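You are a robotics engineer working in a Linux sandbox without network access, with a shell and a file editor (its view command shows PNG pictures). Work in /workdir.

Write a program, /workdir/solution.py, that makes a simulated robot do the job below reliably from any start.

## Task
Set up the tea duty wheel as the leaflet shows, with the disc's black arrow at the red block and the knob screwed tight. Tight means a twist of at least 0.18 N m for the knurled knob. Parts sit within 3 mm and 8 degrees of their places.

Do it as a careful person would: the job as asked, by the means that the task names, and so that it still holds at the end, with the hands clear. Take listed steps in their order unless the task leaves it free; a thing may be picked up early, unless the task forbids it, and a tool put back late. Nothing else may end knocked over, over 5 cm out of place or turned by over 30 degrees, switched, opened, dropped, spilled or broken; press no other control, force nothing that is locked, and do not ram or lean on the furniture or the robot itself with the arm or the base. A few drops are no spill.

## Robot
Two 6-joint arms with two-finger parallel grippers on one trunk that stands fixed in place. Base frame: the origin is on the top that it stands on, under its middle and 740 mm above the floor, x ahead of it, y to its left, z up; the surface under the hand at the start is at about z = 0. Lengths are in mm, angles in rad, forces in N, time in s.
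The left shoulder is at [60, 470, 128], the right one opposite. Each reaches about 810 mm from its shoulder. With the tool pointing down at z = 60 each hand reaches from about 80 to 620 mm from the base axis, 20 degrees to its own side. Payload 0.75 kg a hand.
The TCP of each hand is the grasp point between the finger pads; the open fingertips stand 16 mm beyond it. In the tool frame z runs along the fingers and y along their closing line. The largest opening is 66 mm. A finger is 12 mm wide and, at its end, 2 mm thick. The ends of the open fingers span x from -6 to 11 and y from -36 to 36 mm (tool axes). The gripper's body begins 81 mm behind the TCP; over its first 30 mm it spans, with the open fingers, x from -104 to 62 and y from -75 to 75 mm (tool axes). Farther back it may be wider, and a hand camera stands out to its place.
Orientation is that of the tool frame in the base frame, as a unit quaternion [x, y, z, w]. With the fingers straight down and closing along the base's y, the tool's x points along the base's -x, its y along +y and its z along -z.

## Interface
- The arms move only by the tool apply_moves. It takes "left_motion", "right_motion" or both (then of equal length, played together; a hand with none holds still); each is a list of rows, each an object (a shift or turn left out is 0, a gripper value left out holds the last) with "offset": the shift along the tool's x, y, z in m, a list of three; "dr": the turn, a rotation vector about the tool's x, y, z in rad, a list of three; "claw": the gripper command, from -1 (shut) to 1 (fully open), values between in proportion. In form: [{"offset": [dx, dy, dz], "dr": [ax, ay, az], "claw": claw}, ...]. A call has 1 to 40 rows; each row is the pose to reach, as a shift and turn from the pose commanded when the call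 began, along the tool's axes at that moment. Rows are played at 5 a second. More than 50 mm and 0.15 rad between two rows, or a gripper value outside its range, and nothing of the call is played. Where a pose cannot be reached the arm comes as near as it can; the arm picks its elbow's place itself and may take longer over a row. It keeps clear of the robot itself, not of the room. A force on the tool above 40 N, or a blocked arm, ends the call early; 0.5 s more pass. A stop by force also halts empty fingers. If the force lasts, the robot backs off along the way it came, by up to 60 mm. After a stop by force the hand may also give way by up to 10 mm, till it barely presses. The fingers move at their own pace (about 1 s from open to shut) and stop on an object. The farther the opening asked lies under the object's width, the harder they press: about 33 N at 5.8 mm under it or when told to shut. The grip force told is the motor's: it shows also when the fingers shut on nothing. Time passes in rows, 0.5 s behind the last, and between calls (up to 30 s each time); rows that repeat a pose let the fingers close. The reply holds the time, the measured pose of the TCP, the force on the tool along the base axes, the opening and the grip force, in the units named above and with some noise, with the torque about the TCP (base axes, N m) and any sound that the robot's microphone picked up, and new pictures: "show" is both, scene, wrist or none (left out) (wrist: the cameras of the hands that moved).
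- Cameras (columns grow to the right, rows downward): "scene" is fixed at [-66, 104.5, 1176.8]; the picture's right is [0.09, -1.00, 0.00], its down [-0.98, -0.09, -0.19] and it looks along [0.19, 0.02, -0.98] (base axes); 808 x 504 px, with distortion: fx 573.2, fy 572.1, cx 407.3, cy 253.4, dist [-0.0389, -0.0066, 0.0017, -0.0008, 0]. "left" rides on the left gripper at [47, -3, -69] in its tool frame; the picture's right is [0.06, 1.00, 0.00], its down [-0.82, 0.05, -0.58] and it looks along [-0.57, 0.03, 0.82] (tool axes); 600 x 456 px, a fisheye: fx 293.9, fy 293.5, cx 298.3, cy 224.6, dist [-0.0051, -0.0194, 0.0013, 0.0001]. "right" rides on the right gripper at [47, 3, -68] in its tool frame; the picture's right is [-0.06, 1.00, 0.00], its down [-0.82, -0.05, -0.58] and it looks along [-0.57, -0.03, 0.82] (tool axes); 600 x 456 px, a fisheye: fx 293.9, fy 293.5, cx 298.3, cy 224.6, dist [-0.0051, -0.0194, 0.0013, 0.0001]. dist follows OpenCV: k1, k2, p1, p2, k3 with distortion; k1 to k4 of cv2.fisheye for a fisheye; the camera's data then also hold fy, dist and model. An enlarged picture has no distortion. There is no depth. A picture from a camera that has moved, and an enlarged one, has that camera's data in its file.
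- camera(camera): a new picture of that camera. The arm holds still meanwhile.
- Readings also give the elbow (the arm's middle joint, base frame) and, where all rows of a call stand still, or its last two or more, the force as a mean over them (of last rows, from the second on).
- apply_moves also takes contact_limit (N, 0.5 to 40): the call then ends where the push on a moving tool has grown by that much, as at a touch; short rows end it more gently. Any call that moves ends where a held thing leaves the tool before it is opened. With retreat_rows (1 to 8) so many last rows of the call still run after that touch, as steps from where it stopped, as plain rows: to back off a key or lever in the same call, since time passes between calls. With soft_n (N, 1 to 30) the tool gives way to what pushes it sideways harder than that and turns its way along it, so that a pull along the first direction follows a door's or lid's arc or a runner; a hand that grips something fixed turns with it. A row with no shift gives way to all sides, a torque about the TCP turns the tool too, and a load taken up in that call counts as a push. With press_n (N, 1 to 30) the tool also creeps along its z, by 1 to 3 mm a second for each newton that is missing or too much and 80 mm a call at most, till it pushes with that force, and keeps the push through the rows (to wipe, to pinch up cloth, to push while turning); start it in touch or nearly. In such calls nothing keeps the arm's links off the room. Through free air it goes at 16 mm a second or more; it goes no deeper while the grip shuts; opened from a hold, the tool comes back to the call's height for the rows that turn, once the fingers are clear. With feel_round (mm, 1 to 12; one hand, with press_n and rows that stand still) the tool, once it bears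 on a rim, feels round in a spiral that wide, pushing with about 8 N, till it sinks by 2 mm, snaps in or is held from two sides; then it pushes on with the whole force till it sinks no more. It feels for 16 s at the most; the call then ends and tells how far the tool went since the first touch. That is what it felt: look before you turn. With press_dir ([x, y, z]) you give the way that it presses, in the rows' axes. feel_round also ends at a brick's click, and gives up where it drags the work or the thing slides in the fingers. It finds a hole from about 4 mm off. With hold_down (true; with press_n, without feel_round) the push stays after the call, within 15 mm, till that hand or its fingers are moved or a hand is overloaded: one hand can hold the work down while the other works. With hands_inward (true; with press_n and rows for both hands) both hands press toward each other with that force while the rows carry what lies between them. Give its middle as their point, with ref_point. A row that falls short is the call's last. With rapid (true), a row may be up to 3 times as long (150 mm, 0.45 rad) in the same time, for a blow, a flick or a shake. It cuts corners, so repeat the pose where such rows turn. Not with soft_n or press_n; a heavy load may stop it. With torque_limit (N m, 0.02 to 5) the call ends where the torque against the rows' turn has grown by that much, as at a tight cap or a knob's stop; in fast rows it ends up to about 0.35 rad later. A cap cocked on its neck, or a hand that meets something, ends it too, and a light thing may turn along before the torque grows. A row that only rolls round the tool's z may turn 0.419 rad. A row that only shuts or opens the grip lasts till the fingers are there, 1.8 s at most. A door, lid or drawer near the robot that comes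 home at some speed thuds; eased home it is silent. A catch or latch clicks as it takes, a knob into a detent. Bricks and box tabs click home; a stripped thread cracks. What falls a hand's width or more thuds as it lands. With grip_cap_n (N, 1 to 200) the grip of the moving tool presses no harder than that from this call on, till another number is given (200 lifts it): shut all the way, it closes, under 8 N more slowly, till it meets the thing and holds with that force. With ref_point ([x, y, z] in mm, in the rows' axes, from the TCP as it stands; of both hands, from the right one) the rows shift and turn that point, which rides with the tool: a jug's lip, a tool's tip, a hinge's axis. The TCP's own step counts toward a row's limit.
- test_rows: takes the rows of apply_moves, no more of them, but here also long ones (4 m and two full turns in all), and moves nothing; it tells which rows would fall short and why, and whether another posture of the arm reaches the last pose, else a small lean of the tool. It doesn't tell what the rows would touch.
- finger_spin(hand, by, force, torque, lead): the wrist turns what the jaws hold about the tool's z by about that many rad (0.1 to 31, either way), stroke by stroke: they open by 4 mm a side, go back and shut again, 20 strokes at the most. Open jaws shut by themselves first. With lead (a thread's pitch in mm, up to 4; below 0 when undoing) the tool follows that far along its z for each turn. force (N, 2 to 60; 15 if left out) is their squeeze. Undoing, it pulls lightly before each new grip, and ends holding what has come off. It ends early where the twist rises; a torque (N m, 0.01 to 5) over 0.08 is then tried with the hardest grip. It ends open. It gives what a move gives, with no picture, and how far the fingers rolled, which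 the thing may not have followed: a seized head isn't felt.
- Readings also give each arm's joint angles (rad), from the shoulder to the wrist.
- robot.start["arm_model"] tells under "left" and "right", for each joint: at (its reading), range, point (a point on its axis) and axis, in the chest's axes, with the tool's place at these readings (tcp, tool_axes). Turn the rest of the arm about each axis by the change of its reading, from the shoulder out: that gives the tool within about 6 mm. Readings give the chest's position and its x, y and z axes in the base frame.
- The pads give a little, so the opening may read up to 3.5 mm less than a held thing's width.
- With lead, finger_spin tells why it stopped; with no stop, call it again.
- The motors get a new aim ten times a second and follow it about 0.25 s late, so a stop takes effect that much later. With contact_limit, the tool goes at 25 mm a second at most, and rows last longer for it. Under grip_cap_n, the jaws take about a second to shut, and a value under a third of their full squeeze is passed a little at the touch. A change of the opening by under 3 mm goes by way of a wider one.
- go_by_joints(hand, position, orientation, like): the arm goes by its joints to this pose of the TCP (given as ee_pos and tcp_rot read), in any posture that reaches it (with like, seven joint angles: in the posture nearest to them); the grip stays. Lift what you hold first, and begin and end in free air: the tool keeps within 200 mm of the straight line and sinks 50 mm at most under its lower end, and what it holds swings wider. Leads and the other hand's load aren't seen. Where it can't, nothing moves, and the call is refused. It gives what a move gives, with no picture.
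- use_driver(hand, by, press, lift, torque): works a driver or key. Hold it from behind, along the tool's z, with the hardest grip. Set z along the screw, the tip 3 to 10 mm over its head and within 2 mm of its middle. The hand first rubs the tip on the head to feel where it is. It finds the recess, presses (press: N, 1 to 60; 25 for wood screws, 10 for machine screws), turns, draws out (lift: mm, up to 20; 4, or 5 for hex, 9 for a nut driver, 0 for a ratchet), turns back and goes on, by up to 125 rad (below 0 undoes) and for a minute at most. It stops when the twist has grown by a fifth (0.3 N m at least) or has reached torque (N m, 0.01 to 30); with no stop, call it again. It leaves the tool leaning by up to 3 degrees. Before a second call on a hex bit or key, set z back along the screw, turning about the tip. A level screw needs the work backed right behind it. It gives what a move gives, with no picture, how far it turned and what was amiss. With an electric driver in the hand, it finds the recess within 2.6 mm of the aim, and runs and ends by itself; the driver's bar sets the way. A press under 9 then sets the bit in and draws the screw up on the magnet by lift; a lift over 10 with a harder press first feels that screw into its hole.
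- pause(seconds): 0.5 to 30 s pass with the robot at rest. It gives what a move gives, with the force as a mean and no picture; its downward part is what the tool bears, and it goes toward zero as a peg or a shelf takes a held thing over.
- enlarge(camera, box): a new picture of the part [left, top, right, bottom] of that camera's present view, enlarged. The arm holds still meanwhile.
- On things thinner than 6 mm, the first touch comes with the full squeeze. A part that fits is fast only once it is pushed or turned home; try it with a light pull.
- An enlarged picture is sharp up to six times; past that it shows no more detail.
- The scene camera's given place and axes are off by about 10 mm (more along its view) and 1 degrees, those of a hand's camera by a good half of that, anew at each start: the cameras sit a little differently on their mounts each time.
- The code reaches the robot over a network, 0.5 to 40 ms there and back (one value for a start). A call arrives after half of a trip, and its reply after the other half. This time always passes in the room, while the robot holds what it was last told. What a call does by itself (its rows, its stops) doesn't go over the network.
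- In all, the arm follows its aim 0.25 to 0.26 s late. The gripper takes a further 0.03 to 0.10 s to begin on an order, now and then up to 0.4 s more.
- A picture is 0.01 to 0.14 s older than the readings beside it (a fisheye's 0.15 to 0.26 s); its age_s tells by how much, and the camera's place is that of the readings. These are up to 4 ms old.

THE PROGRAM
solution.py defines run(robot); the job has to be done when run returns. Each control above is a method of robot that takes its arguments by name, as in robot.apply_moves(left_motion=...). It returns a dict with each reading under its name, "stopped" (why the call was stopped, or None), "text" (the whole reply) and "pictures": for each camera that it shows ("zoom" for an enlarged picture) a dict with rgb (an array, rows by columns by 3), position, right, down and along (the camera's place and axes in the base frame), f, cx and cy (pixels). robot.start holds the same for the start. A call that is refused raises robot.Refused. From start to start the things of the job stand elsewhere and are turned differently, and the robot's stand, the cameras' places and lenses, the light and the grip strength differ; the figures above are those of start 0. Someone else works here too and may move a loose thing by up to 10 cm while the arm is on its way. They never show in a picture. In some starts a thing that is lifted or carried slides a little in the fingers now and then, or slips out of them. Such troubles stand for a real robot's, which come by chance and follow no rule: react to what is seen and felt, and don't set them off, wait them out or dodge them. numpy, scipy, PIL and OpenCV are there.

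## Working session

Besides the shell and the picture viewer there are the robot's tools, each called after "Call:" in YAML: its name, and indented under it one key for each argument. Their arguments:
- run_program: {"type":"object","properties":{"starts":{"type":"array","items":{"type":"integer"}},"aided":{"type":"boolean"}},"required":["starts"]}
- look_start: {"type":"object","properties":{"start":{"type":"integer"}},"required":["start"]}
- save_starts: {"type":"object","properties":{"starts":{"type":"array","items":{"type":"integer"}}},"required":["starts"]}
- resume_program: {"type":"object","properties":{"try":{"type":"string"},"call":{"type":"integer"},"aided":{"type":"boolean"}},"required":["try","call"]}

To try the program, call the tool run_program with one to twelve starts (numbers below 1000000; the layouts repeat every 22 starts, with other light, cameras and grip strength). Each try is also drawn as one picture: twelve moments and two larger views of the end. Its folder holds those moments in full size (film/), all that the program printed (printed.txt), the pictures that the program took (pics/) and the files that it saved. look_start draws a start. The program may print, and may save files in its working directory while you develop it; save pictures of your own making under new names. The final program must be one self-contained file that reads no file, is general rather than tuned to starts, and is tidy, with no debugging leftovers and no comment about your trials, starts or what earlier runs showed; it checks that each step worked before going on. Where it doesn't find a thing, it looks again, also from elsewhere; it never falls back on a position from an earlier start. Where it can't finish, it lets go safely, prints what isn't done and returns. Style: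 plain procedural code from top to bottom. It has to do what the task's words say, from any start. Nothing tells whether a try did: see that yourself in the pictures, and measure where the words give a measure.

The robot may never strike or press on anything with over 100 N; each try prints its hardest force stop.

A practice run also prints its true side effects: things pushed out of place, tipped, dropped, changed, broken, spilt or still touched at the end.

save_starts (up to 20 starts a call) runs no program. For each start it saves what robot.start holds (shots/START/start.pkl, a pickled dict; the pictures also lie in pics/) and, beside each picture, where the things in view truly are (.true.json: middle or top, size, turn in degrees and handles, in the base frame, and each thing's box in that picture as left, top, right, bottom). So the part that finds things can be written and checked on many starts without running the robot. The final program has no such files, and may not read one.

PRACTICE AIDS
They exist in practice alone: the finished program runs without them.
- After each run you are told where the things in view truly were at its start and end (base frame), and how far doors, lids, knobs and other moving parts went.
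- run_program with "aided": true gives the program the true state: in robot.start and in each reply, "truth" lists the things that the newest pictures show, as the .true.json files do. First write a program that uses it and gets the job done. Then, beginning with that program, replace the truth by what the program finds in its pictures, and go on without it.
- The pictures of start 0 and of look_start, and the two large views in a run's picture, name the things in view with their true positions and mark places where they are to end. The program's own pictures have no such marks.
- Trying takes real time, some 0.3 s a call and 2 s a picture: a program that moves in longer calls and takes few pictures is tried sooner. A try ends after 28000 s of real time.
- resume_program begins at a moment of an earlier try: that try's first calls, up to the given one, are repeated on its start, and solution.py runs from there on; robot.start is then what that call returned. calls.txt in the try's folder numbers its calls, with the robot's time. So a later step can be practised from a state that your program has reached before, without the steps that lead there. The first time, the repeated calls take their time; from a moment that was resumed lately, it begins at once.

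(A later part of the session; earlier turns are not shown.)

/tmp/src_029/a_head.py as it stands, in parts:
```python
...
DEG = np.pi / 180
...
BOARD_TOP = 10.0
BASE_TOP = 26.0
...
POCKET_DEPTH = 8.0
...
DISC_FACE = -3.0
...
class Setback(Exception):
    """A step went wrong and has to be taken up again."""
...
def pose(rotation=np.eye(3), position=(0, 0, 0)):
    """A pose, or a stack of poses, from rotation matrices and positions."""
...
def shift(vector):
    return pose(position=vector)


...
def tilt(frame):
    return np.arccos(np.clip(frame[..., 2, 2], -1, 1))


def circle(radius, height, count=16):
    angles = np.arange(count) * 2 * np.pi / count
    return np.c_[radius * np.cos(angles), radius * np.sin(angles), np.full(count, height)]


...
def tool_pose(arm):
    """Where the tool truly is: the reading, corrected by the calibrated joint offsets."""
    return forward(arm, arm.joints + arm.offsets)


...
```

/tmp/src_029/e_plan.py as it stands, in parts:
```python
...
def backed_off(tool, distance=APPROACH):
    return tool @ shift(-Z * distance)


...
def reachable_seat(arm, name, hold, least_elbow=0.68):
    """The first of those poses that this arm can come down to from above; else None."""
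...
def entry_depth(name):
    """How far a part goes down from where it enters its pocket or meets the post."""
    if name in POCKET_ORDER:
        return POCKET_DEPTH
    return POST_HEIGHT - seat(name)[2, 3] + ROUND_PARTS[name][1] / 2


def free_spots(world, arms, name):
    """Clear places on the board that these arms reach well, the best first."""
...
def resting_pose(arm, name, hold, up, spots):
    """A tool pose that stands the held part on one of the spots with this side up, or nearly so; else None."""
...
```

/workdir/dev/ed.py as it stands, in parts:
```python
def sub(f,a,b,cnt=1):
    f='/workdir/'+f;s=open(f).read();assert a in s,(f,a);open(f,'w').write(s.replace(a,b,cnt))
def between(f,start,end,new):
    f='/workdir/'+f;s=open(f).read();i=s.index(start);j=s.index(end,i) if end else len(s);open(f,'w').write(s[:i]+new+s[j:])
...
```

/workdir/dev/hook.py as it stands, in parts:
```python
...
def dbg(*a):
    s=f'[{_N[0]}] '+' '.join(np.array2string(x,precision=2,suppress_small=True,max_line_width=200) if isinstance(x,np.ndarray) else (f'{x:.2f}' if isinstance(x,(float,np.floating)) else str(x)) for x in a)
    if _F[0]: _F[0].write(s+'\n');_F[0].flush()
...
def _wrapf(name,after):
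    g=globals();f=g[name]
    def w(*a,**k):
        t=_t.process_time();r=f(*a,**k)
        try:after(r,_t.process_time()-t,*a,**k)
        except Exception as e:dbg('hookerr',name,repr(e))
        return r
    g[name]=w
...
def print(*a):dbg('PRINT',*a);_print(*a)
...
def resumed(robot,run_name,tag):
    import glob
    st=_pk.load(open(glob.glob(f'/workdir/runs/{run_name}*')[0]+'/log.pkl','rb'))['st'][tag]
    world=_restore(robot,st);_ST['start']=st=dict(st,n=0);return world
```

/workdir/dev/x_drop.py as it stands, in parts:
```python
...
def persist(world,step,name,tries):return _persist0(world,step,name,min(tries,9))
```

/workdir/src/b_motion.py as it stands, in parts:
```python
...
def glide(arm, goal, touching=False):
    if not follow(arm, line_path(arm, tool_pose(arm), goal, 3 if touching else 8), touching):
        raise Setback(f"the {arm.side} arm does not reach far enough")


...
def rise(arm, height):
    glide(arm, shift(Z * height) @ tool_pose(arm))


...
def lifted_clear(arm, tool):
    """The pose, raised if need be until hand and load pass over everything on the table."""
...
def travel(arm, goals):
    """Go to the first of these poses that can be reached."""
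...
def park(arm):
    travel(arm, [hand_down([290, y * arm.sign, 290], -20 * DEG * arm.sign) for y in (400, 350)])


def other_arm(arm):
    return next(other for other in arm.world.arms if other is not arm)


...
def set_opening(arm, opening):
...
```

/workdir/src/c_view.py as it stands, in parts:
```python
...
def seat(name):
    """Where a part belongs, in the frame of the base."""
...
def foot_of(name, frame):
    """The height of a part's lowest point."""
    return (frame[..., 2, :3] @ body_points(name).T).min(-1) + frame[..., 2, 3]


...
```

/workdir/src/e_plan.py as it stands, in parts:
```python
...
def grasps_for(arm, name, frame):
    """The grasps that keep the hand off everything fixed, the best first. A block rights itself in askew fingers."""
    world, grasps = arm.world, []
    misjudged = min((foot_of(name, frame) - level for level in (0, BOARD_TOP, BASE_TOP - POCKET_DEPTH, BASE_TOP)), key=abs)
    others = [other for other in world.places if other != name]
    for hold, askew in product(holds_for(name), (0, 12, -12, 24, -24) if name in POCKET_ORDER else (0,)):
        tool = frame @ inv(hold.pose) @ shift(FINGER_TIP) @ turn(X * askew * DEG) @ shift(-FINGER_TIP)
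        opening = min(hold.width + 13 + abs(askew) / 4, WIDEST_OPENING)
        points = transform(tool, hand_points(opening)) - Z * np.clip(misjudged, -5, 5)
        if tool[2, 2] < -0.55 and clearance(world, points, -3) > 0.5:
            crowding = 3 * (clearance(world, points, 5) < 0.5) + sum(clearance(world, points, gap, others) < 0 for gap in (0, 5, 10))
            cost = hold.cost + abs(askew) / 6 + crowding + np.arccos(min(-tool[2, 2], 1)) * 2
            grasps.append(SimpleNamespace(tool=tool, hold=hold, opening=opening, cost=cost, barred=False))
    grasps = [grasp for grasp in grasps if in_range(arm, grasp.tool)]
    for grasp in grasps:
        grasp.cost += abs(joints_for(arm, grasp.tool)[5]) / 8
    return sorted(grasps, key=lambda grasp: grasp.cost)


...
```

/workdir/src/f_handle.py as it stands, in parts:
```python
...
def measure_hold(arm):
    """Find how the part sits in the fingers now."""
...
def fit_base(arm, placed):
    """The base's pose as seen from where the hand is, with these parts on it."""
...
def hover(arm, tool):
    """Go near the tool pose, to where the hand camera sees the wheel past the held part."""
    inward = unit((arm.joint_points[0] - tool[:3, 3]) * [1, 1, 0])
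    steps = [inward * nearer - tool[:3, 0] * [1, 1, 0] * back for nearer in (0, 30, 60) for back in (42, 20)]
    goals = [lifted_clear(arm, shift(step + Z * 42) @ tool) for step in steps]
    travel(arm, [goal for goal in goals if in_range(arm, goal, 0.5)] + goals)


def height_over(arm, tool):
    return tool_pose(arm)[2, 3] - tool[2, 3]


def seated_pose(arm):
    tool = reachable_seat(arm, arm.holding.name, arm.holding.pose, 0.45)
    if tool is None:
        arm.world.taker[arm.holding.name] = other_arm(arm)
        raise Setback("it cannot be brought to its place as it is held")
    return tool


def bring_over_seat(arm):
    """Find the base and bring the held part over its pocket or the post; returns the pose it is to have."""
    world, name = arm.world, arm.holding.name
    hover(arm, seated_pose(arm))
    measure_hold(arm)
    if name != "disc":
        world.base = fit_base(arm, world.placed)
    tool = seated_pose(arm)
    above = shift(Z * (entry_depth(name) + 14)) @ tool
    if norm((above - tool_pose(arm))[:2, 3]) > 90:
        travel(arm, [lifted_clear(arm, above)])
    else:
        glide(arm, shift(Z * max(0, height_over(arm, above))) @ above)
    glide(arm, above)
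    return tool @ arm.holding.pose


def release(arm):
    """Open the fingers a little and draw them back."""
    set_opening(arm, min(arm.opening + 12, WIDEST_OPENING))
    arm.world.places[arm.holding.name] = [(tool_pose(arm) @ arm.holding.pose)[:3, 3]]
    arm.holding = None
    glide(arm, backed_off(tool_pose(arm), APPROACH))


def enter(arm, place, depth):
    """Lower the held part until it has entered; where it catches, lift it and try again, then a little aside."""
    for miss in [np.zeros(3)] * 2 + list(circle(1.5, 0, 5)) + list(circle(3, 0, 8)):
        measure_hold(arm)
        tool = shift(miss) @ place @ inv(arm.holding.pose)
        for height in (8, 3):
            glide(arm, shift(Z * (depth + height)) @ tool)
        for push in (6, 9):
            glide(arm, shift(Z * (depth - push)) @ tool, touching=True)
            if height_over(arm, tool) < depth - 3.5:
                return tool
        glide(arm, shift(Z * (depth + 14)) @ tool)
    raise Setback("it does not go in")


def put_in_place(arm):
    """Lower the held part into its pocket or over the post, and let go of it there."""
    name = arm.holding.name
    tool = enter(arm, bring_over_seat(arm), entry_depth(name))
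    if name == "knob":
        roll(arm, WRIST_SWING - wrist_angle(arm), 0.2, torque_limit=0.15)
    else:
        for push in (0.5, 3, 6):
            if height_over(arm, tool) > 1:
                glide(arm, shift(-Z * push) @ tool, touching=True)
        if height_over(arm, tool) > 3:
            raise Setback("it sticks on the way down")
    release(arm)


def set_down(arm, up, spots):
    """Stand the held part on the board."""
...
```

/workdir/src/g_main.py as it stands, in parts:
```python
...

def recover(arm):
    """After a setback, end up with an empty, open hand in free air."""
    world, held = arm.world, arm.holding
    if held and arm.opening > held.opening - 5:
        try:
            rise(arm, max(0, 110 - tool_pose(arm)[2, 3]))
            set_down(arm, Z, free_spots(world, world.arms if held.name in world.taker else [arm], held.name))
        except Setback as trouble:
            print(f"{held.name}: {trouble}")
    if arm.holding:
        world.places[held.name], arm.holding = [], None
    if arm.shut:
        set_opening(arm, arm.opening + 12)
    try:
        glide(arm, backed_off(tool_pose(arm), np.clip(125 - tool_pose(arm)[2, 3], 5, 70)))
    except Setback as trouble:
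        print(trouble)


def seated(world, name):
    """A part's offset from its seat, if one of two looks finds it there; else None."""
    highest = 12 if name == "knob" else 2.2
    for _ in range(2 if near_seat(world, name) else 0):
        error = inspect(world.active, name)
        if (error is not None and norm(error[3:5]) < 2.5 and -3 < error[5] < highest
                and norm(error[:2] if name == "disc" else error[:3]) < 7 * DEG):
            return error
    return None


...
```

```bash
cd /workdir; cp -r src /tmp/src_032; cat > /tmp/e.py <<'E'
from ed import *
between(F,'def seated_pose(arm):','def release(arm):','''def seated_pose(arm):
    held = arm.holding
    if np.pi - tilt(held.pose) > (12 if held.name == "knob" else 38) * DEG:
        raise Setback("it has turned in the fingers")
    tool = reachable_seat(arm, held.name, held.pose, 0.45)
    if tool is None:
        arm.world.taker[held.name] = other_arm(arm)
        raise Setback("it cannot be brought to its place as it is held")
    return tool


def bring_over_seat(arm):
    """Find the base and bring the held part over its pocket or the post; returns the pose it is to have."""
    world, name = arm.world, arm.holding.name
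    hover(arm, seated_pose(arm))
    measure_hold(arm)
    if name != "disc":
        world.base = fit_base(arm, world.placed)
    tool = seated_pose(arm)
    above = shift(Z * (entry_depth(name) + 14)) @ tool
    if norm((above - tool_pose(arm))[:2, 3]) > 90:
        travel(arm, [lifted_clear(arm, above)])
    else:
        glide(arm, shift(Z * max(0, height_over(arm, above))) @ above)
    glide(arm, above)
    return tool @ arm.holding.pose


''')
between(F,'def enter(arm, place, depth):','def put_in_place(arm):','''def has_entered(arm, place):
    """Whether the held part is below the mouth of its seat. The knob sinks so little that a slide must be ruled out."""
    name = arm.holding.name
    if name == "knob":
        measure_hold(arm)
    height = (tool_pose(arm) @ arm.holding.pose - place)[2, 3]
    return height < entry_depth(name) - (2.3 if name == "knob" else 3.5)


def enter(arm):
    """Lower the held part until it has entered; where it catches, lift it and aim anew, then a little aside."""
    depth = entry_depth(arm.holding.name)
    for miss in [np.zeros(3)] * 2 + list(circle(1.5, 0, 5)) + list(circle(3, 0, 8)):
        place = bring_over_seat(arm)
        measure_hold(arm)
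        tool = shift(miss) @ place @ inv(arm.holding.pose)
        for height in (8, 3):
            glide(arm, shift(Z * (depth + height)) @ tool)
        for push in (6, 9):
            glide(arm, shift(Z * (depth - push)) @ tool, touching=True)
            if has_entered(arm, place):
                return tool
        glide(arm, shift(Z * (depth + 14)) @ tool)
    raise Setback("it does not go in")


''')
sub(F,'tool = enter(arm, bring_over_seat(arm), entry_depth(name))','tool = enter(arm)')
sub(E,'''    misjudged = min((foot_of(name, frame) - level for level in (0, BOARD_TOP, BASE_TOP - POCKET_DEPTH, BASE_TOP)), key=abs)
''','''    levels = np.array([0, BOARD_TOP, BASE_TOP - POCKET_DEPTH, BASE_TOP, BASE_TOP + seat("disc")[2, 3] + DISC_FACE])
    misjudged = min(foot_of(name, frame) - levels, key=abs)
''')
between(G,'def recover(arm):','def seated(world','''def put_aside(arm):
    """Stand the held part on the board: upright if that can be done, else as it hangs in the fingers."""
    world, held = arm.world, arm.holding
    rise(arm, max(0, 110 - tool_pose(arm)[2, 3]))
    spots = free_spots(world, world.arms if held.name in world.taker else [arm], held.name)
    set_down(arm, Z if resting_pose(arm, held.name, held.pose, Z, spots) is not None else -held.pose[2, :3], spots)


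def recover(arm):
    """After a setback, end up with an empty, open hand in free air."""
    held = arm.holding
    if held and arm.opening > held.opening - 5:
        try:
            put_aside(arm)
        except Setback as trouble:
            print(f"{held.name}: {trouble}")
    if arm.holding:
        arm.world.places[held.name], arm.holding = [], None
    if arm.shut:
        set_opening(arm, arm.opening + 12)
    try:
        glide(arm, backed_off(tool_pose(arm), np.clip(125 - tool_pose(arm)[2, 3], 5, 70)))
    except Setback as trouble:
        print(trouble)


''')
E
./py /tmp/e.py; cat dev/ed.py; diff -r /tmp/src_032 src | head -120; grep -h "holdtilt" runs/02[19]*/dbg.txt runs/032*/dbg.txt | grep "rest None" | awk '{print $4, int($10)}' | sort | uniq -c
```

```text
def sub(f,a,b,cnt=1):
    f='/workdir/'+f;s=open(f).read();assert a in s,(f,a);open(f,'w').write(s.replace(a,b,cnt))
def between(f,start,end,new):
    f='/workdir/'+f;s=open(f).read();i=s.index(start);j=s.index(end,i) if end else len(s);open(f,'w').write(s[:i]+new+s[j:])
A,B,C,D,E,F,G=['src/'+x+'.py' for x in 'a_head b_motion c_view d_find e_plan f_handle g_main'.split()]
diff -r /tmp/src_032/e_plan.py src/e_plan.py
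50c50,51
<     misjudged = min((foot_of(name, frame) - level for level in (0, BOARD_TOP, BASE_TOP - POCKET_DEPTH, BASE_TOP)), key=abs)
---
>     levels = np.array([0, BOARD_TOP, BASE_TOP - POCKET_DEPTH, BASE_TOP, BASE_TOP + seat("disc")[2, 3] + DISC_FACE])
>     misjudged = min(foot_of(name, frame) - levels, key=abs)
diff -r /tmp/src_032/f_handle.py src/f_handle.py
93c93,96
<     tool = reachable_seat(arm, arm.holding.name, arm.holding.pose, 0.45)
---
>     held = arm.holding
>     if np.pi - tilt(held.pose) > (12 if held.name == "knob" else 38) * DEG:
>         raise Setback("it has turned in the fingers")
>     tool = reachable_seat(arm, held.name, held.pose, 0.45)
95c98
<         arm.world.taker[arm.holding.name] = other_arm(arm)
---
>         arm.world.taker[held.name] = other_arm(arm)
125,126c128,139
< def enter(arm, place, depth):
<     """Lower the held part until it has entered; where it catches, lift it and try again, then a little aside."""
---
> def has_entered(arm, place):
>     """Whether the held part is below the mouth of its seat. The knob sinks so little that a slide must be ruled out."""
>     name = arm.holding.name
>     if name == "knob":
>         measure_hold(arm)
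>     height = (tool_pose(arm) @ arm.holding.pose - place)[2, 3]
>     return height < entry_depth(name) - (2.3 if name == "knob" else 3.5)
> 
> 
> def enter(arm):
>     """Lower the held part until it has entered; where it catches, lift it and aim anew, then a little aside."""
>     depth = entry_depth(arm.holding.name)
127a141
>         place = bring_over_seat(arm)
134c148
<             if height_over(arm, tool) < depth - 3.5:
---
>             if has_entered(arm, place):
143c157
<     tool = enter(arm, bring_over_seat(arm), entry_depth(name))
---
>     tool = enter(arm)
diff -r /tmp/src_032/g_main.py src/g_main.py
106a107,114
> def put_aside(arm):
>     """Stand the held part on the board: upright if that can be done, else as it hangs in the fingers."""
>     world, held = arm.world, arm.holding
>     rise(arm, max(0, 110 - tool_pose(arm)[2, 3]))
>     spots = free_spots(world, world.arms if held.name in world.taker else [arm], held.name)
>     set_down(arm, Z if resting_pose(arm, held.name, held.pose, Z, spots) is not None else -held.pose[2, :3], spots)
> 
> 
109c117
<     world, held = arm.world, arm.holding
---
>     held = arm.holding
112,113c120
<             rise(arm, max(0, 110 - tool_pose(arm)[2, 3]))
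<             set_down(arm, Z, free_spots(world, world.arms if held.name in world.taker else [arm], held.name))
---
>             put_aside(arm)
117c124
<         world.places[held.name], arm.holding = [], None
---
>         arm.world.places[held.name], arm.holding = [], None
     36 blue 0
      1 blue 9
     40 disc 0
     27 green 0
      4 green 18
      2 green 27
     35 knob 0
     27 orange 0
      2 orange 27
      4 orange 9
     32 purple 0
      3 purple 18
      1 purple 27
      1 purple 9
     35 red 0
     36 spacer 0
     31 washer 0
      3 washer 10
     34 yellow 0
```

```bash
cd /workdir; cat > dev/x_enter.py <<'E'
_b0=bring_over_seat;_K=[0]
def bring_over_seat(arm):
    p=_b0(arm);_K[0]+=1
    if _K[0]<=2:p=shift(tool_pose(arm)[:3,0]*[1,1,0]*-3.5)@p
    return p
_wrapf('has_entered',lambda r,t,arm,place:dbg('ENTERED?',r,(tool_pose(arm)@arm.holding.pose-place)[2,3],'holdtilt',180-tilt(arm.holding.pose)/DEG))
def BODY(robot):
    world=resumed(robot,'032_start150','washer');world.placed.append('washer');world.places['washer']=[]
    dbg(world.placed)
    dbg(persist(world,advance,'knob',14));park(world.active)
E
./mk dev/x_enter.py
```

```text
(no output)
```

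Call:
resume_program:
  try: "032_start150"
  call: 954
  aided: true

```text
start 150: the program ran to its end; ended at 1888 s after 294 calls; force stops 0; side effects: none; picture: runs/033_start150/film.png
truly, at the start (base frame, mm): wheel base middle [215.0, 20.0, 43.0], turned -90.0 degrees; red name block middle [261.0, 233.0, 23.0], turned 170.0 degrees; yellow name block middle [162.0, 281.0, 23.0], turned 168.0 degrees; green name block middle [306.0, 280.0, 23.0], turned -179.0 degrees; blue name block middle [163.0, 169.0, 23.0], turned 169.0 degrees; purple name block middle [303.0, 387.0, 23.0], turned -88.0 degrees; orange name block middle [150.0, 353.0, 23.0], turned -80.0 degrees; black spacer middle [134.0, -339.0, 15.0], turned 120.0 degrees; duty disc middle [235.0, -195.0, 19.0], turned 25.0 degrees; pink washer middle [47.0, -121.0, 5.0], turned -36.0 degrees; knurled knob middle [36.0, -266.0, 9.0], turned -29.0 degrees; tea duty wheel leaflet middle [543.0, 420.0, 133.0], turned -90.0 degrees; teal work board middle [270.0, 20.0, 5.0], turned -90.0 degrees
truly, at the end (base frame, mm): wheel base middle [214.0, 19.0, 43.0], turned -90.0 degrees; red name block middle [135.0, 19.0, 30.0], turned -89.0 degrees; yellow name block middle [175.0, -49.0, 30.0], turned -30.0 degrees; green name block middle [254.0, -49.0, 30.0], turned 30.0 degrees; blue name block middle [293.0, 19.0, 30.0], turned 90.0 degrees; purple name block middle [253.0, 87.0, 30.0], turned 150.0 degrees; orange name block middle [174.0, 88.0, 30.0], turned -150.0 degrees; duty disc middle [214.0, 19.0, 45.0], turned -91.0 degrees; pink washer middle [214.0, 18.0, 58.0], turned -53.0 degrees; knurled knob middle [214.0, 19.0, 71.0], turned -26.0 degrees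; tea duty wheel leaflet middle [543.0, 420.0, 133.0], turned -90.0 degrees
knob: it has turned in the fingers
calls 294 wall 592 cpu 36
```

```bash
cd /workdir; grep -v "refit\|  base\|roll" runs/033_start150/dbg.txt | cut -c1-150 | head -50
```

```text
[0] ['green', 'yellow', 'red', 'orange', 'purple', 'blue', 'spacer', 'disc', 'washer']
[9] fit_part knob 0.93 167 [  31.4  -267.16    8.28] near [  30. -268.   20.] tilt 0.25 4.27
[11] plan right knob cost 0.02 w 24.60 holdtilt 0.00 tooltilt 0.25 rest None 3.14
[17]   touch [-0.08 -0.02  0.13 -0.69 -0.53 -0.33]
[19] picked 24.50
[35]   touch [-0.02 -0.89  0.24 -2.56 -0.46 -5.23]
[37] ENTERED? False 11.34 holdtilt 7.16
[38]   touch [ 0.21 -1.01  0.08 -2.9  -0.19 -7.63]
[40] ENTERED? False 11.01 holdtilt 10.19
[56]   touch [-0.03 -0.57  0.07 -2.64 -1.26 -5.18]
[58] ENTERED? False 10.94 holdtilt 13.67
[59]   touch [ 0.04 -1.24  0.15 -4.44 -1.27 -6.6 ]
[61] ENTERED? False 10.56 holdtilt 19.61
[62] PRINT knob: it has turned in the fingers
[68]   touch [ 0.04 -0.38 -0.17 -0.29 -0.92 -2.72]
[70] released
[81] fit_part knob 0.83 149 [ 289.91 -114.32   20.68] near [ 290.97 -110.01   21.25] tilt 4.72 4.25
[83] plan right knob cost 0.18 w 24.60 holdtilt 0.00 tooltilt 4.72 rest None 1.93
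[89]   touch [-0.02  0.11  0.24 -0.9   0.11 -1.05]
[90]   touch [-0.02  0.11  0.24 -0.09 -0.25  0.06]
[92] picked 24.70
[107]   touch [-0.08 -0.21 -0.04 -0.2   0.45 -1.77]
[109] ENTERED? True 8.02 holdtilt 2.56
[112] released
[112] CHECKPOINT knob_put
[124] inspect knob [-1.48 -0.99  0.    0.67 -0.11  8.88] share 0.82 147
[137] inspect disc [ 0.2   0.33 -0.5   1.    0.42 -0.79] share 0.29 76
[149]   touch [ 0.   -0.   -0.    0.07  0.05 -3.9 ]
[151]   touch [ 0.12  0.1   0.12  0.08 -0.04  3.08]
[160]   touch [ 0.07  0.15 -0.    0.14 -0.03 -3.88]
[162]   touch [ 0.11 -0.01  0.    0.01  0.08  2.56]
[171]   touch [ 0.03  0.26 -0.    0.02 -0.02 -3.98]
[173]   touch [-0.23  0.02 -0.    0.01  0.01 -0.21]
[181]   touch [ 0.18  0.18 -0.26  0.08  0.05 -3.87]
[183]   touch [ 0.11 -0.01  0.    0.1  -0.02  1.65]
[191]   touch [ 0.   -0.   -0.    0.08  0.05 -3.9 ]
[193]   touch [ 0.    0.   -0.   -0.01 -0.1   0.23]
[201]   touch [ 0.   -0.   -0.    0.08  0.06 -3.9 ]
[203]   touch [0.35 0.08 0.01 0.   0.08 1.78]
[211]   touch [ 0.   -0.    0.    0.16  0.01 -4.  ]
[213]   touch [0.48 0.19 0.   0.03 0.08 2.33]
[221]   touch [ 0.11  0.04 -0.    0.02 -0.01 -3.99]
[223]   touch [-0.   -0.    0.11  0.   -0.    0.22]
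[232]   touch [-0.04  0.11  0.    0.13 -0.01 -4.  ]
[233] STOPPED apply_moves stopped in row 30 (right hand): the torque grew by the amount asked; the commanded pose is now the measured one
[234]   touch [ 0.23  0.53 -0.36  1.27 -0.24  2.32]
[243]   touch [ 0.   -0.    0.    0.09  0.05 -4.  ]
[252]   touch [-0.    0.01  0.24  0.01 -0.03 -2.19]
[261]   touch [ 0.   -0.   -0.11  0.07  0.06 -3.9 ]
[263]   touch [-0.11 -0.03  0.   -0.07 -0.05  1.24]
```

```bash
cd /workdir; ./mk; cp -r src /tmp/src_034; python3 -m pyflakes solution.py | head; tail -c 300 solution.py
```

```text
'))
    _print('calls',_N[0],'wall',round(_t.time()-t),'cpu',round(_t.process_time()))
def resumed(robot,run_name,tag):
    import glob
    st=_pk.load(open(glob.glob(f'/workdir/runs/{run_name}*')[0]+'/log.pkl','rb'))['st'][tag]
    world=_restore(robot,st);_ST['start']=st=dict(st,n=0);return world
python3.13: No module named pyflakes
```

Call:
run_program:
  starts: [154,155,158,159,160,161,162,164,165,166,168,173]

```text
start 154: the program ran to its end; ended at 1510 s after 953 calls; force stops 0; side effects: none; picture: runs/034_start154/film.png
truly, at the start (base frame, mm): wheel base middle [215.0, 20.0, 43.0], turned -90.0 degrees; red name block middle [264.0, 181.0, 23.0], turned -3.0 degrees; yellow name block middle [150.0, 270.0, 23.0], turned -102.0 degrees; green name block middle [254.0, 244.0, 23.0], turned -48.0 degrees; blue name block middle [76.0, 215.0, 15.0], turned -99.0 degrees; purple name block middle [267.0, 358.0, 23.0], turned 21.0 degrees; orange name block middle [75.0, 310.0, 13.0], turned -80.0 degrees; black spacer middle [152.0, -336.0, 15.0], turned 64.0 degrees; duty disc middle [235.0, -195.0, 19.0], turned 25.0 degrees; pink washer middle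 [46.0, -96.0, 5.0], turned -94.0 degrees; knurled knob middle [36.0, -250.0, 9.0], turned 178.0 degrees; teal work board middle [270.0, 20.0, 5.0], turned -90.0 degrees; tea duty wheel leaflet middle [543.0, 420.0, 133.0], turned -90.0 degrees
truly, at the end (base frame, mm): wheel base middle [213.0, 13.0, 43.0], turned -90.0 degrees; red name block middle [134.0, 12.0, 30.0], turned -90.0 degrees; yellow name block middle [173.0, -55.0, 30.0], turned -30.0 degrees; green name block middle [252.0, -56.0, 30.0], turned 30.0 degrees; blue name block middle [292.0, 13.0, 30.0], turned 90.0 degrees; purple name block middle [252.0, 82.0, 30.0], turned 150.0 degrees; orange name block middle [173.0, 82.0, 30.0], turned -150.0 degrees; black spacer middle [213.0, 13.0, 31.0], turned 68.0 degrees; duty disc middle [213.0, 13.0, 45.0], turned -92.0 degrees; pink washer middle [213.0, 13.0, 58.0], turned -134.0 degrees; knurled knob middle [213.0, 13.0, 71.0], turned 116.0 degrees; tea duty wheel leaflet middle [543.0, 420.0, 133.0], turned -90.0 degrees
knob: the arrow cannot be made out
The wheel is set up.
calls 953 wall 2182 cpu 194

start 155: the program ran to its end; ended at 1559 s after 998 calls; force stops 0; side effects: none; picture: runs/034_start155/film.png
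truly, at the start (base frame, mm): wheel base middle [190.0, 24.0, 43.0], turned -178.0 degrees; red name block middle [261.0, 233.0, 23.0], turned 153.0 degrees; yellow name block middle [152.0, 282.0, 23.0], turned 153.0 degrees; green name block middle [318.0, 307.0, 23.0], turned 58.0 degrees; blue name block middle [170.0, 182.0, 23.0], turned 17.0 degrees; purple name block middle [302.0, 380.0, 23.0], turned 142.0 degrees; orange name block middle [217.0, 396.0, 21.0], turned -155.0 degrees; black spacer middle [38.0, -143.0, 5.0], turned -175.0 degrees; duty disc middle [235.0, -195.0, 19.0], turned 25.0 degrees; pink washer middle [109.0, -248.0, 15.0], turned 65.0 degrees; knurled knob middle [215.0, -300.0, 19.0], turned -80.0 degrees; teal work board middle [270.0, 20.0, 5.0], turned -90.0 degrees; tea duty wheel leaflet middle [546.0, 410.0, 133.0], turned -90.0 degrees
truly, at the end (base frame, mm): wheel base middle [188.0, 20.0, 43.0], turned -178.0 degrees; red name block middle [117.0, 56.0, 30.0], turned -118.0 degrees; yellow name block middle [121.0, -23.0, 30.0], turned -58.0 degrees; green name block middle [191.0, -59.0, 30.0], turned 2.0 degrees; blue name block middle [258.0, -17.0, 30.0], turned 62.0 degrees; purple name block middle [255.0, 62.0, 30.0], turned 122.0 degrees; orange name block middle [184.0, 99.0, 30.0], turned -178.0 degrees; duty disc middle [187.0, 20.0, 45.0], turned -119.0 degrees; pink washer middle [188.0, 20.0, 58.0], turned 64.0 degrees; knurled knob middle [188.0, 20.0, 71.0], turned -97.0 degrees; tea duty wheel leaflet middle [546.0, 410.0, 133.0], turned -90.0 degrees
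washer: the fingers did not get hold of it
knob: the right arm stopped: stopped in row 7 (right hand): the held thing left the tool; the commanded pose is now the measured one
The wheel is set up.
calls 998 wall 2215 cpu 204

start 158: the program ran to its end; ended at 1286 s after 851 calls; force stops 0; side effects: none; picture: runs/034_start158/film.png
truly, at the start (base frame, mm): wheel base middle [223.0, 19.0, 43.0], turned 100.0 degrees; red name block middle [330.0, 185.0, 23.0], turned -82.0 degrees; yellow name block middle [230.0, 290.0, 23.0], turned -65.0 degrees; green name block middle [377.0, 281.0, 23.0], turned 159.0 degrees; blue name block middle [158.0, 220.0, 13.0], turned -68.0 degrees; purple name block middle [367.0, 370.0, 23.0], turned -20.0 degrees; orange name block middle [202.0, 350.0, 23.0], turned -7.0 degrees; black spacer middle [251.0, -334.0, 15.0], turned -85.0 degrees; duty disc middle [346.0, -217.0, 19.0], turned 67.0 degrees; pink washer middle [201.0, -300.0, 15.0], turned 111.0 degrees; knurled knob middle [240.0, -280.0, 19.0], turned -90.0 degrees; teal work board middle [370.0, 20.0, 5.0], turned -90.0 degrees; tea duty wheel leaflet middle [643.0, 420.0, 133.0], turned -90.0 degrees
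truly, at the end (base frame, mm): wheel base middle [223.0, 19.0, 43.0], turned 100.0 degrees; red name block middle [144.0, 7.0, 30.0], turned -80.0 degrees; yellow name block middle [195.0, -54.0, 30.0], turned -20.0 degrees; green name block middle [273.0, -41.0, 30.0], turned 40.0 degrees; blue name block middle [301.0, 32.0, 30.0], turned 100.0 degrees; purple name block middle [250.0, 93.0, 30.0], turned 160.0 degrees; orange name block middle [172.0, 81.0, 30.0], turned -140.0 degrees; black spacer middle [222.0, 20.0, 31.0], turned -77.0 degrees; duty disc middle [223.0, 20.0, 45.0], turned -83.0 degrees; pink washer middle [222.0, 19.0, 58.0], turned 129.0 degrees; knurled knob middle [223.0, 19.0, 71.0], turned -85.0 degrees; tea duty wheel leaflet middle [643.0, 420.0, 133.0], turned -90.0 degrees
The wheel is set up.
calls 851 wall 1840 cpu 143

start 159: the program ran to its end; ended at 1528 s after 1106 calls; force stops 0; side effects: none; picture: runs/034_start159/film.png
truly, at the start (base frame, mm): wheel base middle [215.0, 20.0, 43.0], turned -90.0 degrees; red name block middle [175.0, 281.0, 23.0], turned 9.0 degrees; yellow name block middle [71.0, 318.0, 13.0], turned -146.0 degrees; green name block middle [245.0, 324.0, 23.0], turned 174.0 degrees; blue name block middle [80.0, 244.0, 17.0], turned 164.0 degrees; purple name block middle [272.0, 408.0, 13.0], turned -4.0 degrees; orange name block middle [150.0, 353.0, 23.0], turned -80.0 degrees; black spacer middle [1.0, -124.0, 5.0], turned 66.0 degrees; duty disc middle [165.0, -169.0, 19.0], turned -176.0 degrees; pink washer middle [266.0, -301.0, 15.0], turned -87.0 degrees; knurled knob middle [68.0, -233.0, 9.0], turned -110.0 degrees; tea duty wheel leaflet middle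 [543.0, 420.0, 133.0], turned -90.0 degrees; teal work board middle [270.0, 20.0, 5.0], turned -90.0 degrees
truly, at the end (base frame, mm): wheel base middle [215.0, 20.0, 43.0], turned -90.0 degrees; red name block middle [136.0, 20.0, 30.0], turned -89.0 degrees; yellow name block middle [175.0, -48.0, 30.0], turned -29.0 degrees; green name block middle [255.0, -47.0, 30.0], turned 30.0 degrees; blue name block middle [294.0, 20.0, 30.0], turned 90.0 degrees; purple name block middle [254.0, 89.0, 30.0], turned 151.0 degrees; orange name block middle [175.0, 88.0, 30.0], turned -150.0 degrees; duty disc middle [215.0, 20.0, 45.0], turned -92.0 degrees; pink washer middle [215.0, 20.0, 58.0], turned -50.0 degrees; knurled knob middle [215.0, 20.0, 71.0], turned -172.0 degrees; tea duty wheel leaflet middle [543.0, 420.0, 133.0], turned -90.0 degrees
The wheel is set up.
calls 1106 wall 2188 cpu 204

start 160: the program ran to its end; ended at 1413 s after 935 calls; force stops 0; side effects: none; picture: runs/034_start160/film.png
truly, at the start (base frame, mm): wheel base middle [215.0, 20.0, 43.0], turned -90.0 degrees; red name block middle [230.0, 185.0, 23.0], turned -82.0 degrees; yellow name block middle [171.0, 249.0, 23.0], turned 178.0 degrees; green name block middle [324.0, 249.0, 23.0], turned 127.0 degrees; blue name block middle [108.0, 177.0, 23.0], turned 115.0 degrees; purple name block middle [311.0, 368.0, 23.0], turned 78.0 degrees; orange name block middle [123.0, 346.0, 23.0], turned 114.0 degrees; black spacer middle [104.0, -339.0, 15.0], turned 172.0 degrees; duty disc middle [252.0, -264.0, 19.0], turned -95.0 degrees; pink washer middle [38.0, -176.0, 5.0], turned -37.0 degrees; knurled knob middle [88.0, -289.0, 11.0],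 turned -32.0 degrees; tea duty wheel leaflet middle [543.0, 420.0, 133.0], turned -90.0 degrees; teal work board middle [270.0, 20.0, 5.0], turned -90.0 degrees
truly, at the end (base frame, mm): wheel base middle [214.0, 20.0, 43.0], turned -90.0 degrees; red name block middle [136.0, 21.0, 30.0], turned -90.0 degrees; yellow name block middle [175.0, -48.0, 30.0], turned -30.0 degrees; green name block middle [254.0, -49.0, 30.0], turned 30.0 degrees; blue name block middle [293.0, 20.0, 30.0], turned 90.0 degrees; purple name block middle [253.0, 89.0, 30.0], turned 150.0 degrees; orange name block middle [174.0, 89.0, 30.0], turned -150.0 degrees; duty disc middle [214.0, 20.0, 45.0], turned -92.0 degrees; pink washer middle [215.0, 20.0, 58.0], turned -74.0 degrees; knurled knob middle [214.0, 20.0, 71.0], turned -161.0 degrees; tea duty wheel leaflet middle [543.0, 420.0, 133.0], turned -90.0 degrees
knob: it is no longer where it was
The wheel is set up.
calls 935 wall 2019 cpu 165

start 161: the program ran to its end; ended at 1371 s after 1060 calls; force stops 0; side effects: none; picture: runs/034_start161/film.png
truly, at the start (base frame, mm): wheel base middle [202.0, -17.0, 43.0], turned 2.0 degrees; red name block middle [244.0, 168.0, 23.0], turned -138.0 degrees; yellow name block middle [212.0, 267.0, 23.0], turned -128.0 degrees; green name block middle [319.0, 274.0, 23.0], turned 110.0 degrees; blue name block middle [172.0, 203.0, 23.0], turned -176.0 degrees; purple name block middle [309.0, 366.0, 23.0], turned 1.0 degrees; orange name block middle [180.0, 403.0, 19.0], turned -128.0 degrees; black spacer middle [33.0, -168.0, 5.0], turned 109.0 degrees; duty disc middle [255.0, -227.0, 19.0], turned -74.0 degrees; pink washer middle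 [117.0, -170.0, 15.0], turned 16.0 degrees; knurled knob middle [127.0, -301.0, 19.0], turned -42.0 degrees; tea duty wheel leaflet middle [543.0, 420.0, 133.0], turned -90.0 degrees; teal work board middle [270.0, 20.0, 5.0], turned -90.0 degrees
truly, at the end (base frame, mm): wheel base middle [203.0, -16.0, 43.0], turned 2.0 degrees; red name block middle [133.0, 22.0, 30.0], turned -118.0 degrees; yellow name block middle [136.0, -57.0, 30.0], turned -58.0 degrees; green name block middle [205.0, -95.0, 30.0], turned 2.0 degrees; blue name block middle [272.0, -54.0, 30.0], turned 62.0 degrees; purple name block middle [270.0, 26.0, 30.0], turned 122.0 degrees; orange name block middle [200.0, 63.0, 30.0], turned -179.0 degrees; duty disc middle [202.0, -16.0, 45.0], turned -120.0 degrees; pink washer middle [203.0, -16.0, 58.0], turned 5.0 degrees; knurled knob middle [203.0, -16.0, 71.0], turned -63.0 degrees; tea duty wheel leaflet middle [543.0, 420.0, 133.0], turned -90.0 degrees
The wheel is set up.
calls 1060 wall 2199 cpu 215

start 162: the program ran to its end; ended at 1350 s after 947 calls; force stops 0; side effects: none; picture: runs/034_start162/film.png
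truly, at the start (base frame, mm): wheel base middle [215.0, 20.0, 43.0], turned -90.0 degrees; red name block middle [213.0, 209.0, 23.0], turned 175.0 degrees; yellow name block middle [150.0, 270.0, 23.0], turned -102.0 degrees; green name block middle [230.0, 270.0, 23.0], turned -75.0 degrees; blue name block middle [85.0, 196.0, 19.0], turned -48.0 degrees; purple name block middle [170.0, 359.0, 23.0], turned -35.0 degrees; orange name block middle [58.0, 287.0, 13.0], turned 24.0 degrees; black spacer middle [21.0, -310.0, 5.0], turned 80.0 degrees; duty disc middle [235.0, -195.0, 19.0], turned 25.0 degrees; pink washer middle [-30.0, -78.0, 5.0], turned -162.0 degrees; knurled knob middle [124.0, -347.0, 19.0], turned -104.0 degrees; teal work board middle [270.0, 20.0, 5.0], turned -90.0 degrees; tea duty wheel leaflet middle [543.0, 420.0, 133.0], turned -90.0 degrees
truly, at the end (base frame, mm): wheel base middle [214.0, 17.0, 43.0], turned -90.0 degrees; red name block middle [136.0, 18.0, 30.0], turned -90.0 degrees; yellow name block middle [175.0, -51.0, 30.0], turned -30.0 degrees; green name block middle [254.0, -50.0, 30.0], turned 30.0 degrees; blue name block middle [294.0, 18.0, 30.0], turned 90.0 degrees; purple name block middle [254.0, 86.0, 30.0], turned 150.0 degrees; orange name block middle [175.0, 86.0, 30.0], turned -150.0 degrees; duty disc middle [214.0, 17.0, 45.0], turned -91.0 degrees; pink washer middle [215.0, 17.0, 58.0], turned -17.0 degrees; knurled knob middle [214.0, 17.0, 71.0], turned -152.0 degrees; tea duty wheel leaflet middle [543.0, 420.0, 133.0], turned -90.0 degrees
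The wheel is set up.
calls 947 wall 2064 cpu 166

start 164: the program ran to its end; ended at 1948 s after 5535 calls; force stops 0; side effects: none; picture: runs/034_start164/film.png
truly, at the start (base frame, mm): wheel base middle [215.0, 20.0, 43.0], turned -90.0 degrees; red name block middle [194.0, 193.0, 23.0], turned -111.0 degrees; yellow name block middle [61.0, 208.0, 13.0], turned -164.0 degrees; green name block middle [230.0, 270.0, 23.0], turned -75.0 degrees; blue name block middle [51.0, 125.0, 13.0], turned -158.0 degrees; purple name block middle [166.0, 339.0, 23.0], turned -156.0 degrees; orange name block middle [49.0, 291.0, 13.0], turned -159.0 degrees; black spacer middle [-65.0, -117.0, 5.0], turned -179.0 degrees; duty disc middle [249.0, -213.0, 19.0], turned -107.0 degrees; pink washer middle [149.0, -221.0, 15.0], turned -29.0 degrees; knurled knob middle [117.0, -337.0, 19.0], turned 0.0 degrees; teal work board middle [270.0, 20.0, 5.0], turned -90.0 degrees; tea duty wheel leaflet middle [543.0, 420.0, 133.0], turned -90.0 degrees
truly, at the end (base frame, mm): wheel base middle [215.0, 20.0, 43.0], turned -90.0 degrees; red name block middle [135.0, 21.0, 30.0], turned -90.0 degrees; yellow name block middle [175.0, -48.0, 30.0], turned -30.0 degrees; green name block middle [254.0, -49.0, 30.0], turned 30.0 degrees; blue name block middle [295.0, 19.0, 30.0], turned 90.0 degrees; purple name block middle [254.0, 89.0, 30.0], turned 150.0 degrees; orange name block middle [176.0, 89.0, 30.0], turned -150.0 degrees; black spacer middle [-65.0, -117.0, 5.0], turned -179.0 degrees; duty disc middle [249.0, -213.0, 19.0], turned -107.0 degrees; pink washer middle [149.0, -221.0, 15.0], turned -29.0 degrees; knurled knob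 middle [117.0, -337.0, 19.0], turned 0.0 degrees; tea duty wheel leaflet middle [543.0, 420.0, 133.0], turned -90.0 degrees; teal work board middle [270.0, 20.0, 5.0], turned -90.0 degrees
spacer: the right hand cannot get at it
spacer: the right arm finds no way to where it should go
the right arm does not reach far enough
spacer: the right arm finds no way to where it should go
the right arm does not reach far enough
spacer: the right arm finds no way to where it should go
the right arm does not reach far enough
spacer: the right arm finds no way to where it should go
the right arm does not reach far enough
spacer: the right arm finds no way to where it should go
the right arm does not reach far enough
spacer: the right arm finds no way to where it should go
the right arm does not reach far enough
spacer: the right arm finds no way to where it should go
the right arm does not reach far enough
spacer: the right arm finds no way to where it should go
the right arm does not reach far enough
spacer: the right arm finds no way to where it should go
the right arm does not reach far enough
spacer: the right arm finds no way to where it should go
the right arm does not reach far enough
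spacer: the right arm finds no way to where it should go
the right arm does not reach far enough
spacer: the right arm finds no way to where it should go
the right arm does not reach far enough
spacer: the right arm finds no way to where it should go
the right arm does not reach far enough
spacer: the right arm finds no way to where it should go
the right arm does not reach far enough
spacer: the right arm finds no way to where it should go
the right arm does not reach far enough
the right arm finds no way to where it should go
Not done: spacer, disc, washer, knob
calls 5535 wall 12781 cpu 1142

start 165: the program ran to its end; ended at 1515 s after 1005 calls; force stops 0; side effects: none; picture: runs/034_start165/film.png
truly, at the start (base frame, mm): wheel base middle [215.0, 20.0, 43.0], turned -90.0 degrees; red name block middle [230.0, 185.0, 23.0], turned -82.0 degrees; yellow name block middle [138.0, 291.0, 23.0], turned 85.0 degrees; green name block middle [287.0, 208.0, 23.0], turned 101.0 degrees; blue name block middle [66.0, 162.0, 13.0], turned -19.0 degrees; purple name block middle [209.0, 398.0, 20.0], turned -152.0 degrees; orange name block middle [80.0, 310.0, 17.0], turned -102.0 degrees; black spacer middle [95.0, -133.0, 13.0], turned -160.0 degrees; duty disc middle [274.0, -194.0, 19.0], turned 16.0 degrees; pink washer middle [-31.0, -208.0, 5.0], turned -89.0 degrees; knurled knob middle [187.0, -308.0, 19.0], turned -62.0 degrees; teal work board middle [270.0, 20.0, 5.0], turned -90.0 degrees; tea duty wheel leaflet middle [543.0, 420.0, 133.0], turned -90.0 degrees
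truly, at the end (base frame, mm): wheel base middle [215.0, 20.0, 43.0], turned -90.0 degrees; red name block middle [136.0, 20.0, 30.0], turned -89.0 degrees; yellow name block middle [176.0, -49.0, 30.0], turned -30.0 degrees; green name block middle [255.0, -49.0, 30.0], turned 30.0 degrees; blue name block middle [294.0, 19.0, 30.0], turned 90.0 degrees; purple name block middle [254.0, 88.0, 30.0], turned 150.0 degrees; orange name block middle [176.0, 88.0, 30.0], turned -149.0 degrees; duty disc middle [215.0, 20.0, 45.0], turned -92.0 degrees; pink washer middle [215.0, 19.0, 58.0], turned -134.0 degrees; knurled knob middle [215.0, 20.0, 71.0], turned -79.0 degrees; tea duty wheel leaflet middle [543.0, 420.0, 133.0], turned -90.0 degrees
orange: it is no longer where it was
The wheel is set up.
calls 1005 wall 2198 cpu 201

start 166: the program ran to its end; ended at 1453 s after 951 calls; force stops 0; side effects: none; picture: runs/034_start166/film.png
truly, at the start (base frame, mm): wheel base middle [215.0, 20.0, 43.0], turned -90.0 degrees; red name block middle [235.0, 204.0, 23.0], turned -65.0 degrees; yellow name block middle [169.0, 313.0, 23.0], turned 99.0 degrees; green name block middle [262.0, 279.0, 23.0], turned 161.0 degrees; blue name block middle [47.0, 190.0, 13.0], turned -23.0 degrees; purple name block middle [248.0, 377.0, 23.0], turned 90.0 degrees; orange name block middle [81.0, 346.0, 17.0], turned 105.0 degrees; black spacer middle [59.0, -251.0, 5.0], turned 65.0 degrees; duty disc middle [274.0, -202.0, 19.0], turned 42.0 degrees; pink washer middle [65.0, -143.0, 5.0], turned 42.0 degrees; knurled knob middle [139.0, -345.0, 19.0], turned -171.0 degrees; tea duty wheel leaflet middle [543.0, 420.0, 133.0], turned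 -90.0 degrees; teal work board middle [270.0, 20.0, 5.0], turned -90.0 degrees
truly, at the end (base frame, mm): wheel base middle [214.0, 19.0, 43.0], turned -90.0 degrees; red name block middle [136.0, 19.0, 30.0], turned -89.0 degrees; yellow name block middle [176.0, -50.0, 30.0], turned -30.0 degrees; green name block middle [255.0, -49.0, 30.0], turned 31.0 degrees; blue name block middle [294.0, 19.0, 30.0], turned 90.0 degrees; purple name block middle [254.0, 88.0, 30.0], turned 150.0 degrees; orange name block middle [174.0, 87.0, 30.0], turned -150.0 degrees; duty disc middle [214.0, 19.0, 45.0], turned -91.0 degrees; pink washer middle [215.0, 19.0, 58.0], turned 5.0 degrees; knurled knob middle [214.0, 19.0, 71.0], turned 171.0 degrees; tea duty wheel leaflet middle [543.0, 420.0, 133.0], turned -90.0 degrees
red: it is no longer where it was
The wheel is set up.
calls 951 wall 2050 cpu 179

start 168: the program ran to its end; ended at 1365 s after 955 calls; force stops 0; side effects: none; picture: runs/034_start168/film.png
truly, at the start (base frame, mm): wheel base middle [215.0, 20.0, 43.0], turned -90.0 degrees; red name block middle [259.0, 155.0, 23.0], turned -176.0 degrees; yellow name block middle [83.0, 204.0, 17.0], turned 104.0 degrees; green name block middle [254.0, 258.0, 23.0], turned 163.0 degrees; blue name block middle [150.0, 185.0, 23.0], turned -95.0 degrees; purple name block middle [202.0, 381.0, 23.0], turned 39.0 degrees; orange name block middle [161.0, 310.0, 23.0], turned 98.0 degrees; black spacer middle [-47.0, -191.0, 5.0], turned -26.0 degrees; duty disc middle [259.0, -265.0, 19.0], turned -102.0 degrees; pink washer middle [222.0, -142.0, 15.0], turned 132.0 degrees; knurled knob middle [90.0, -311.0, 12.0],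 turned -156.0 degrees; teal work board middle [270.0, 20.0, 5.0], turned -90.0 degrees; tea duty wheel leaflet middle [543.0, 420.0, 133.0], turned -90.0 degrees
truly, at the end (base frame, mm): wheel base middle [215.0, 19.0, 43.0], turned -90.0 degrees; red name block middle [136.0, 19.0, 30.0], turned -90.0 degrees; yellow name block middle [175.0, -49.0, 30.0], turned -30.0 degrees; green name block middle [254.0, -49.0, 30.0], turned 30.0 degrees; blue name block middle [294.0, 19.0, 30.0], turned 90.0 degrees; purple name block middle [254.0, 87.0, 30.0], turned 149.0 degrees; orange name block middle [175.0, 87.0, 30.0], turned -150.0 degrees; duty disc middle [214.0, 19.0, 45.0], turned -92.0 degrees; pink washer middle [214.0, 19.0, 58.0], turned 128.0 degrees; knurled knob middle [215.0, 19.0, 71.0], turned -173.0 degrees; tea duty wheel leaflet middle [543.0, 420.0, 133.0], turned -90.0 degrees
The wheel is set up.
calls 955 wall 2021 cpu 174

start 173: the program ran to its end; ended at 1815 s after 1550 calls; force stops 0; side effects: none; picture: runs/034_start173/film.png
truly, at the start (base frame, mm): wheel base middle [215.0, 20.0, 43.0], turned -90.0 degrees; red name block middle [274.0, 228.0, 23.0], turned 10.0 degrees; yellow name block middle [76.0, 246.0, 13.0], turned -10.0 degrees; green name block middle [169.0, 267.0, 23.0], turned 168.0 degrees; blue name block middle [86.0, 174.0, 18.0], turned 75.0 degrees; purple name block middle [144.0, 362.0, 23.0], turned -4.0 degrees; orange name block middle [78.0, 321.0, 13.0], turned 106.0 degrees; black spacer middle [4.0, -162.0, 5.0], turned -47.0 degrees; duty disc middle [235.0, -195.0, 19.0], turned 25.0 degrees; pink washer middle [235.0, -322.0, 15.0], turned 6.0 degrees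; knurled knob middle [146.0, -328.0, 19.0], turned 157.0 degrees; teal work board middle [270.0, 20.0, 5.0], turned -90.0 degrees; tea duty wheel leaflet middle [543.0, 420.0, 133.0], turned -90.0 degrees
truly, at the end (base frame, mm): wheel base middle [213.0, 16.0, 43.0], turned -90.0 degrees; red name block middle [135.0, 16.0, 30.0], turned -89.0 degrees; yellow name block middle [174.0, -53.0, 30.0], turned -30.0 degrees; green name block middle [253.0, -52.0, 30.0], turned 30.0 degrees; blue name block middle [293.0, 16.0, 30.0], turned 90.0 degrees; purple name block middle [253.0, 85.0, 30.0], turned 150.0 degrees; orange name block middle [173.0, 84.0, 30.0], turned -150.0 degrees; duty disc middle [214.0, 16.0, 45.0], turned -93.0 degrees; pink washer middle [213.0, 16.0, 58.0], turned 6.0 degrees; knurled knob middle [213.0, 16.0, 71.0], turned 143.0 degrees; tea duty wheel leaflet middle [543.0, 420.0, 133.0], turned -90.0 degrees
spacer: it is no longer where it was
The wheel is set up.
calls 1550 wall 2678 cpu 307
```

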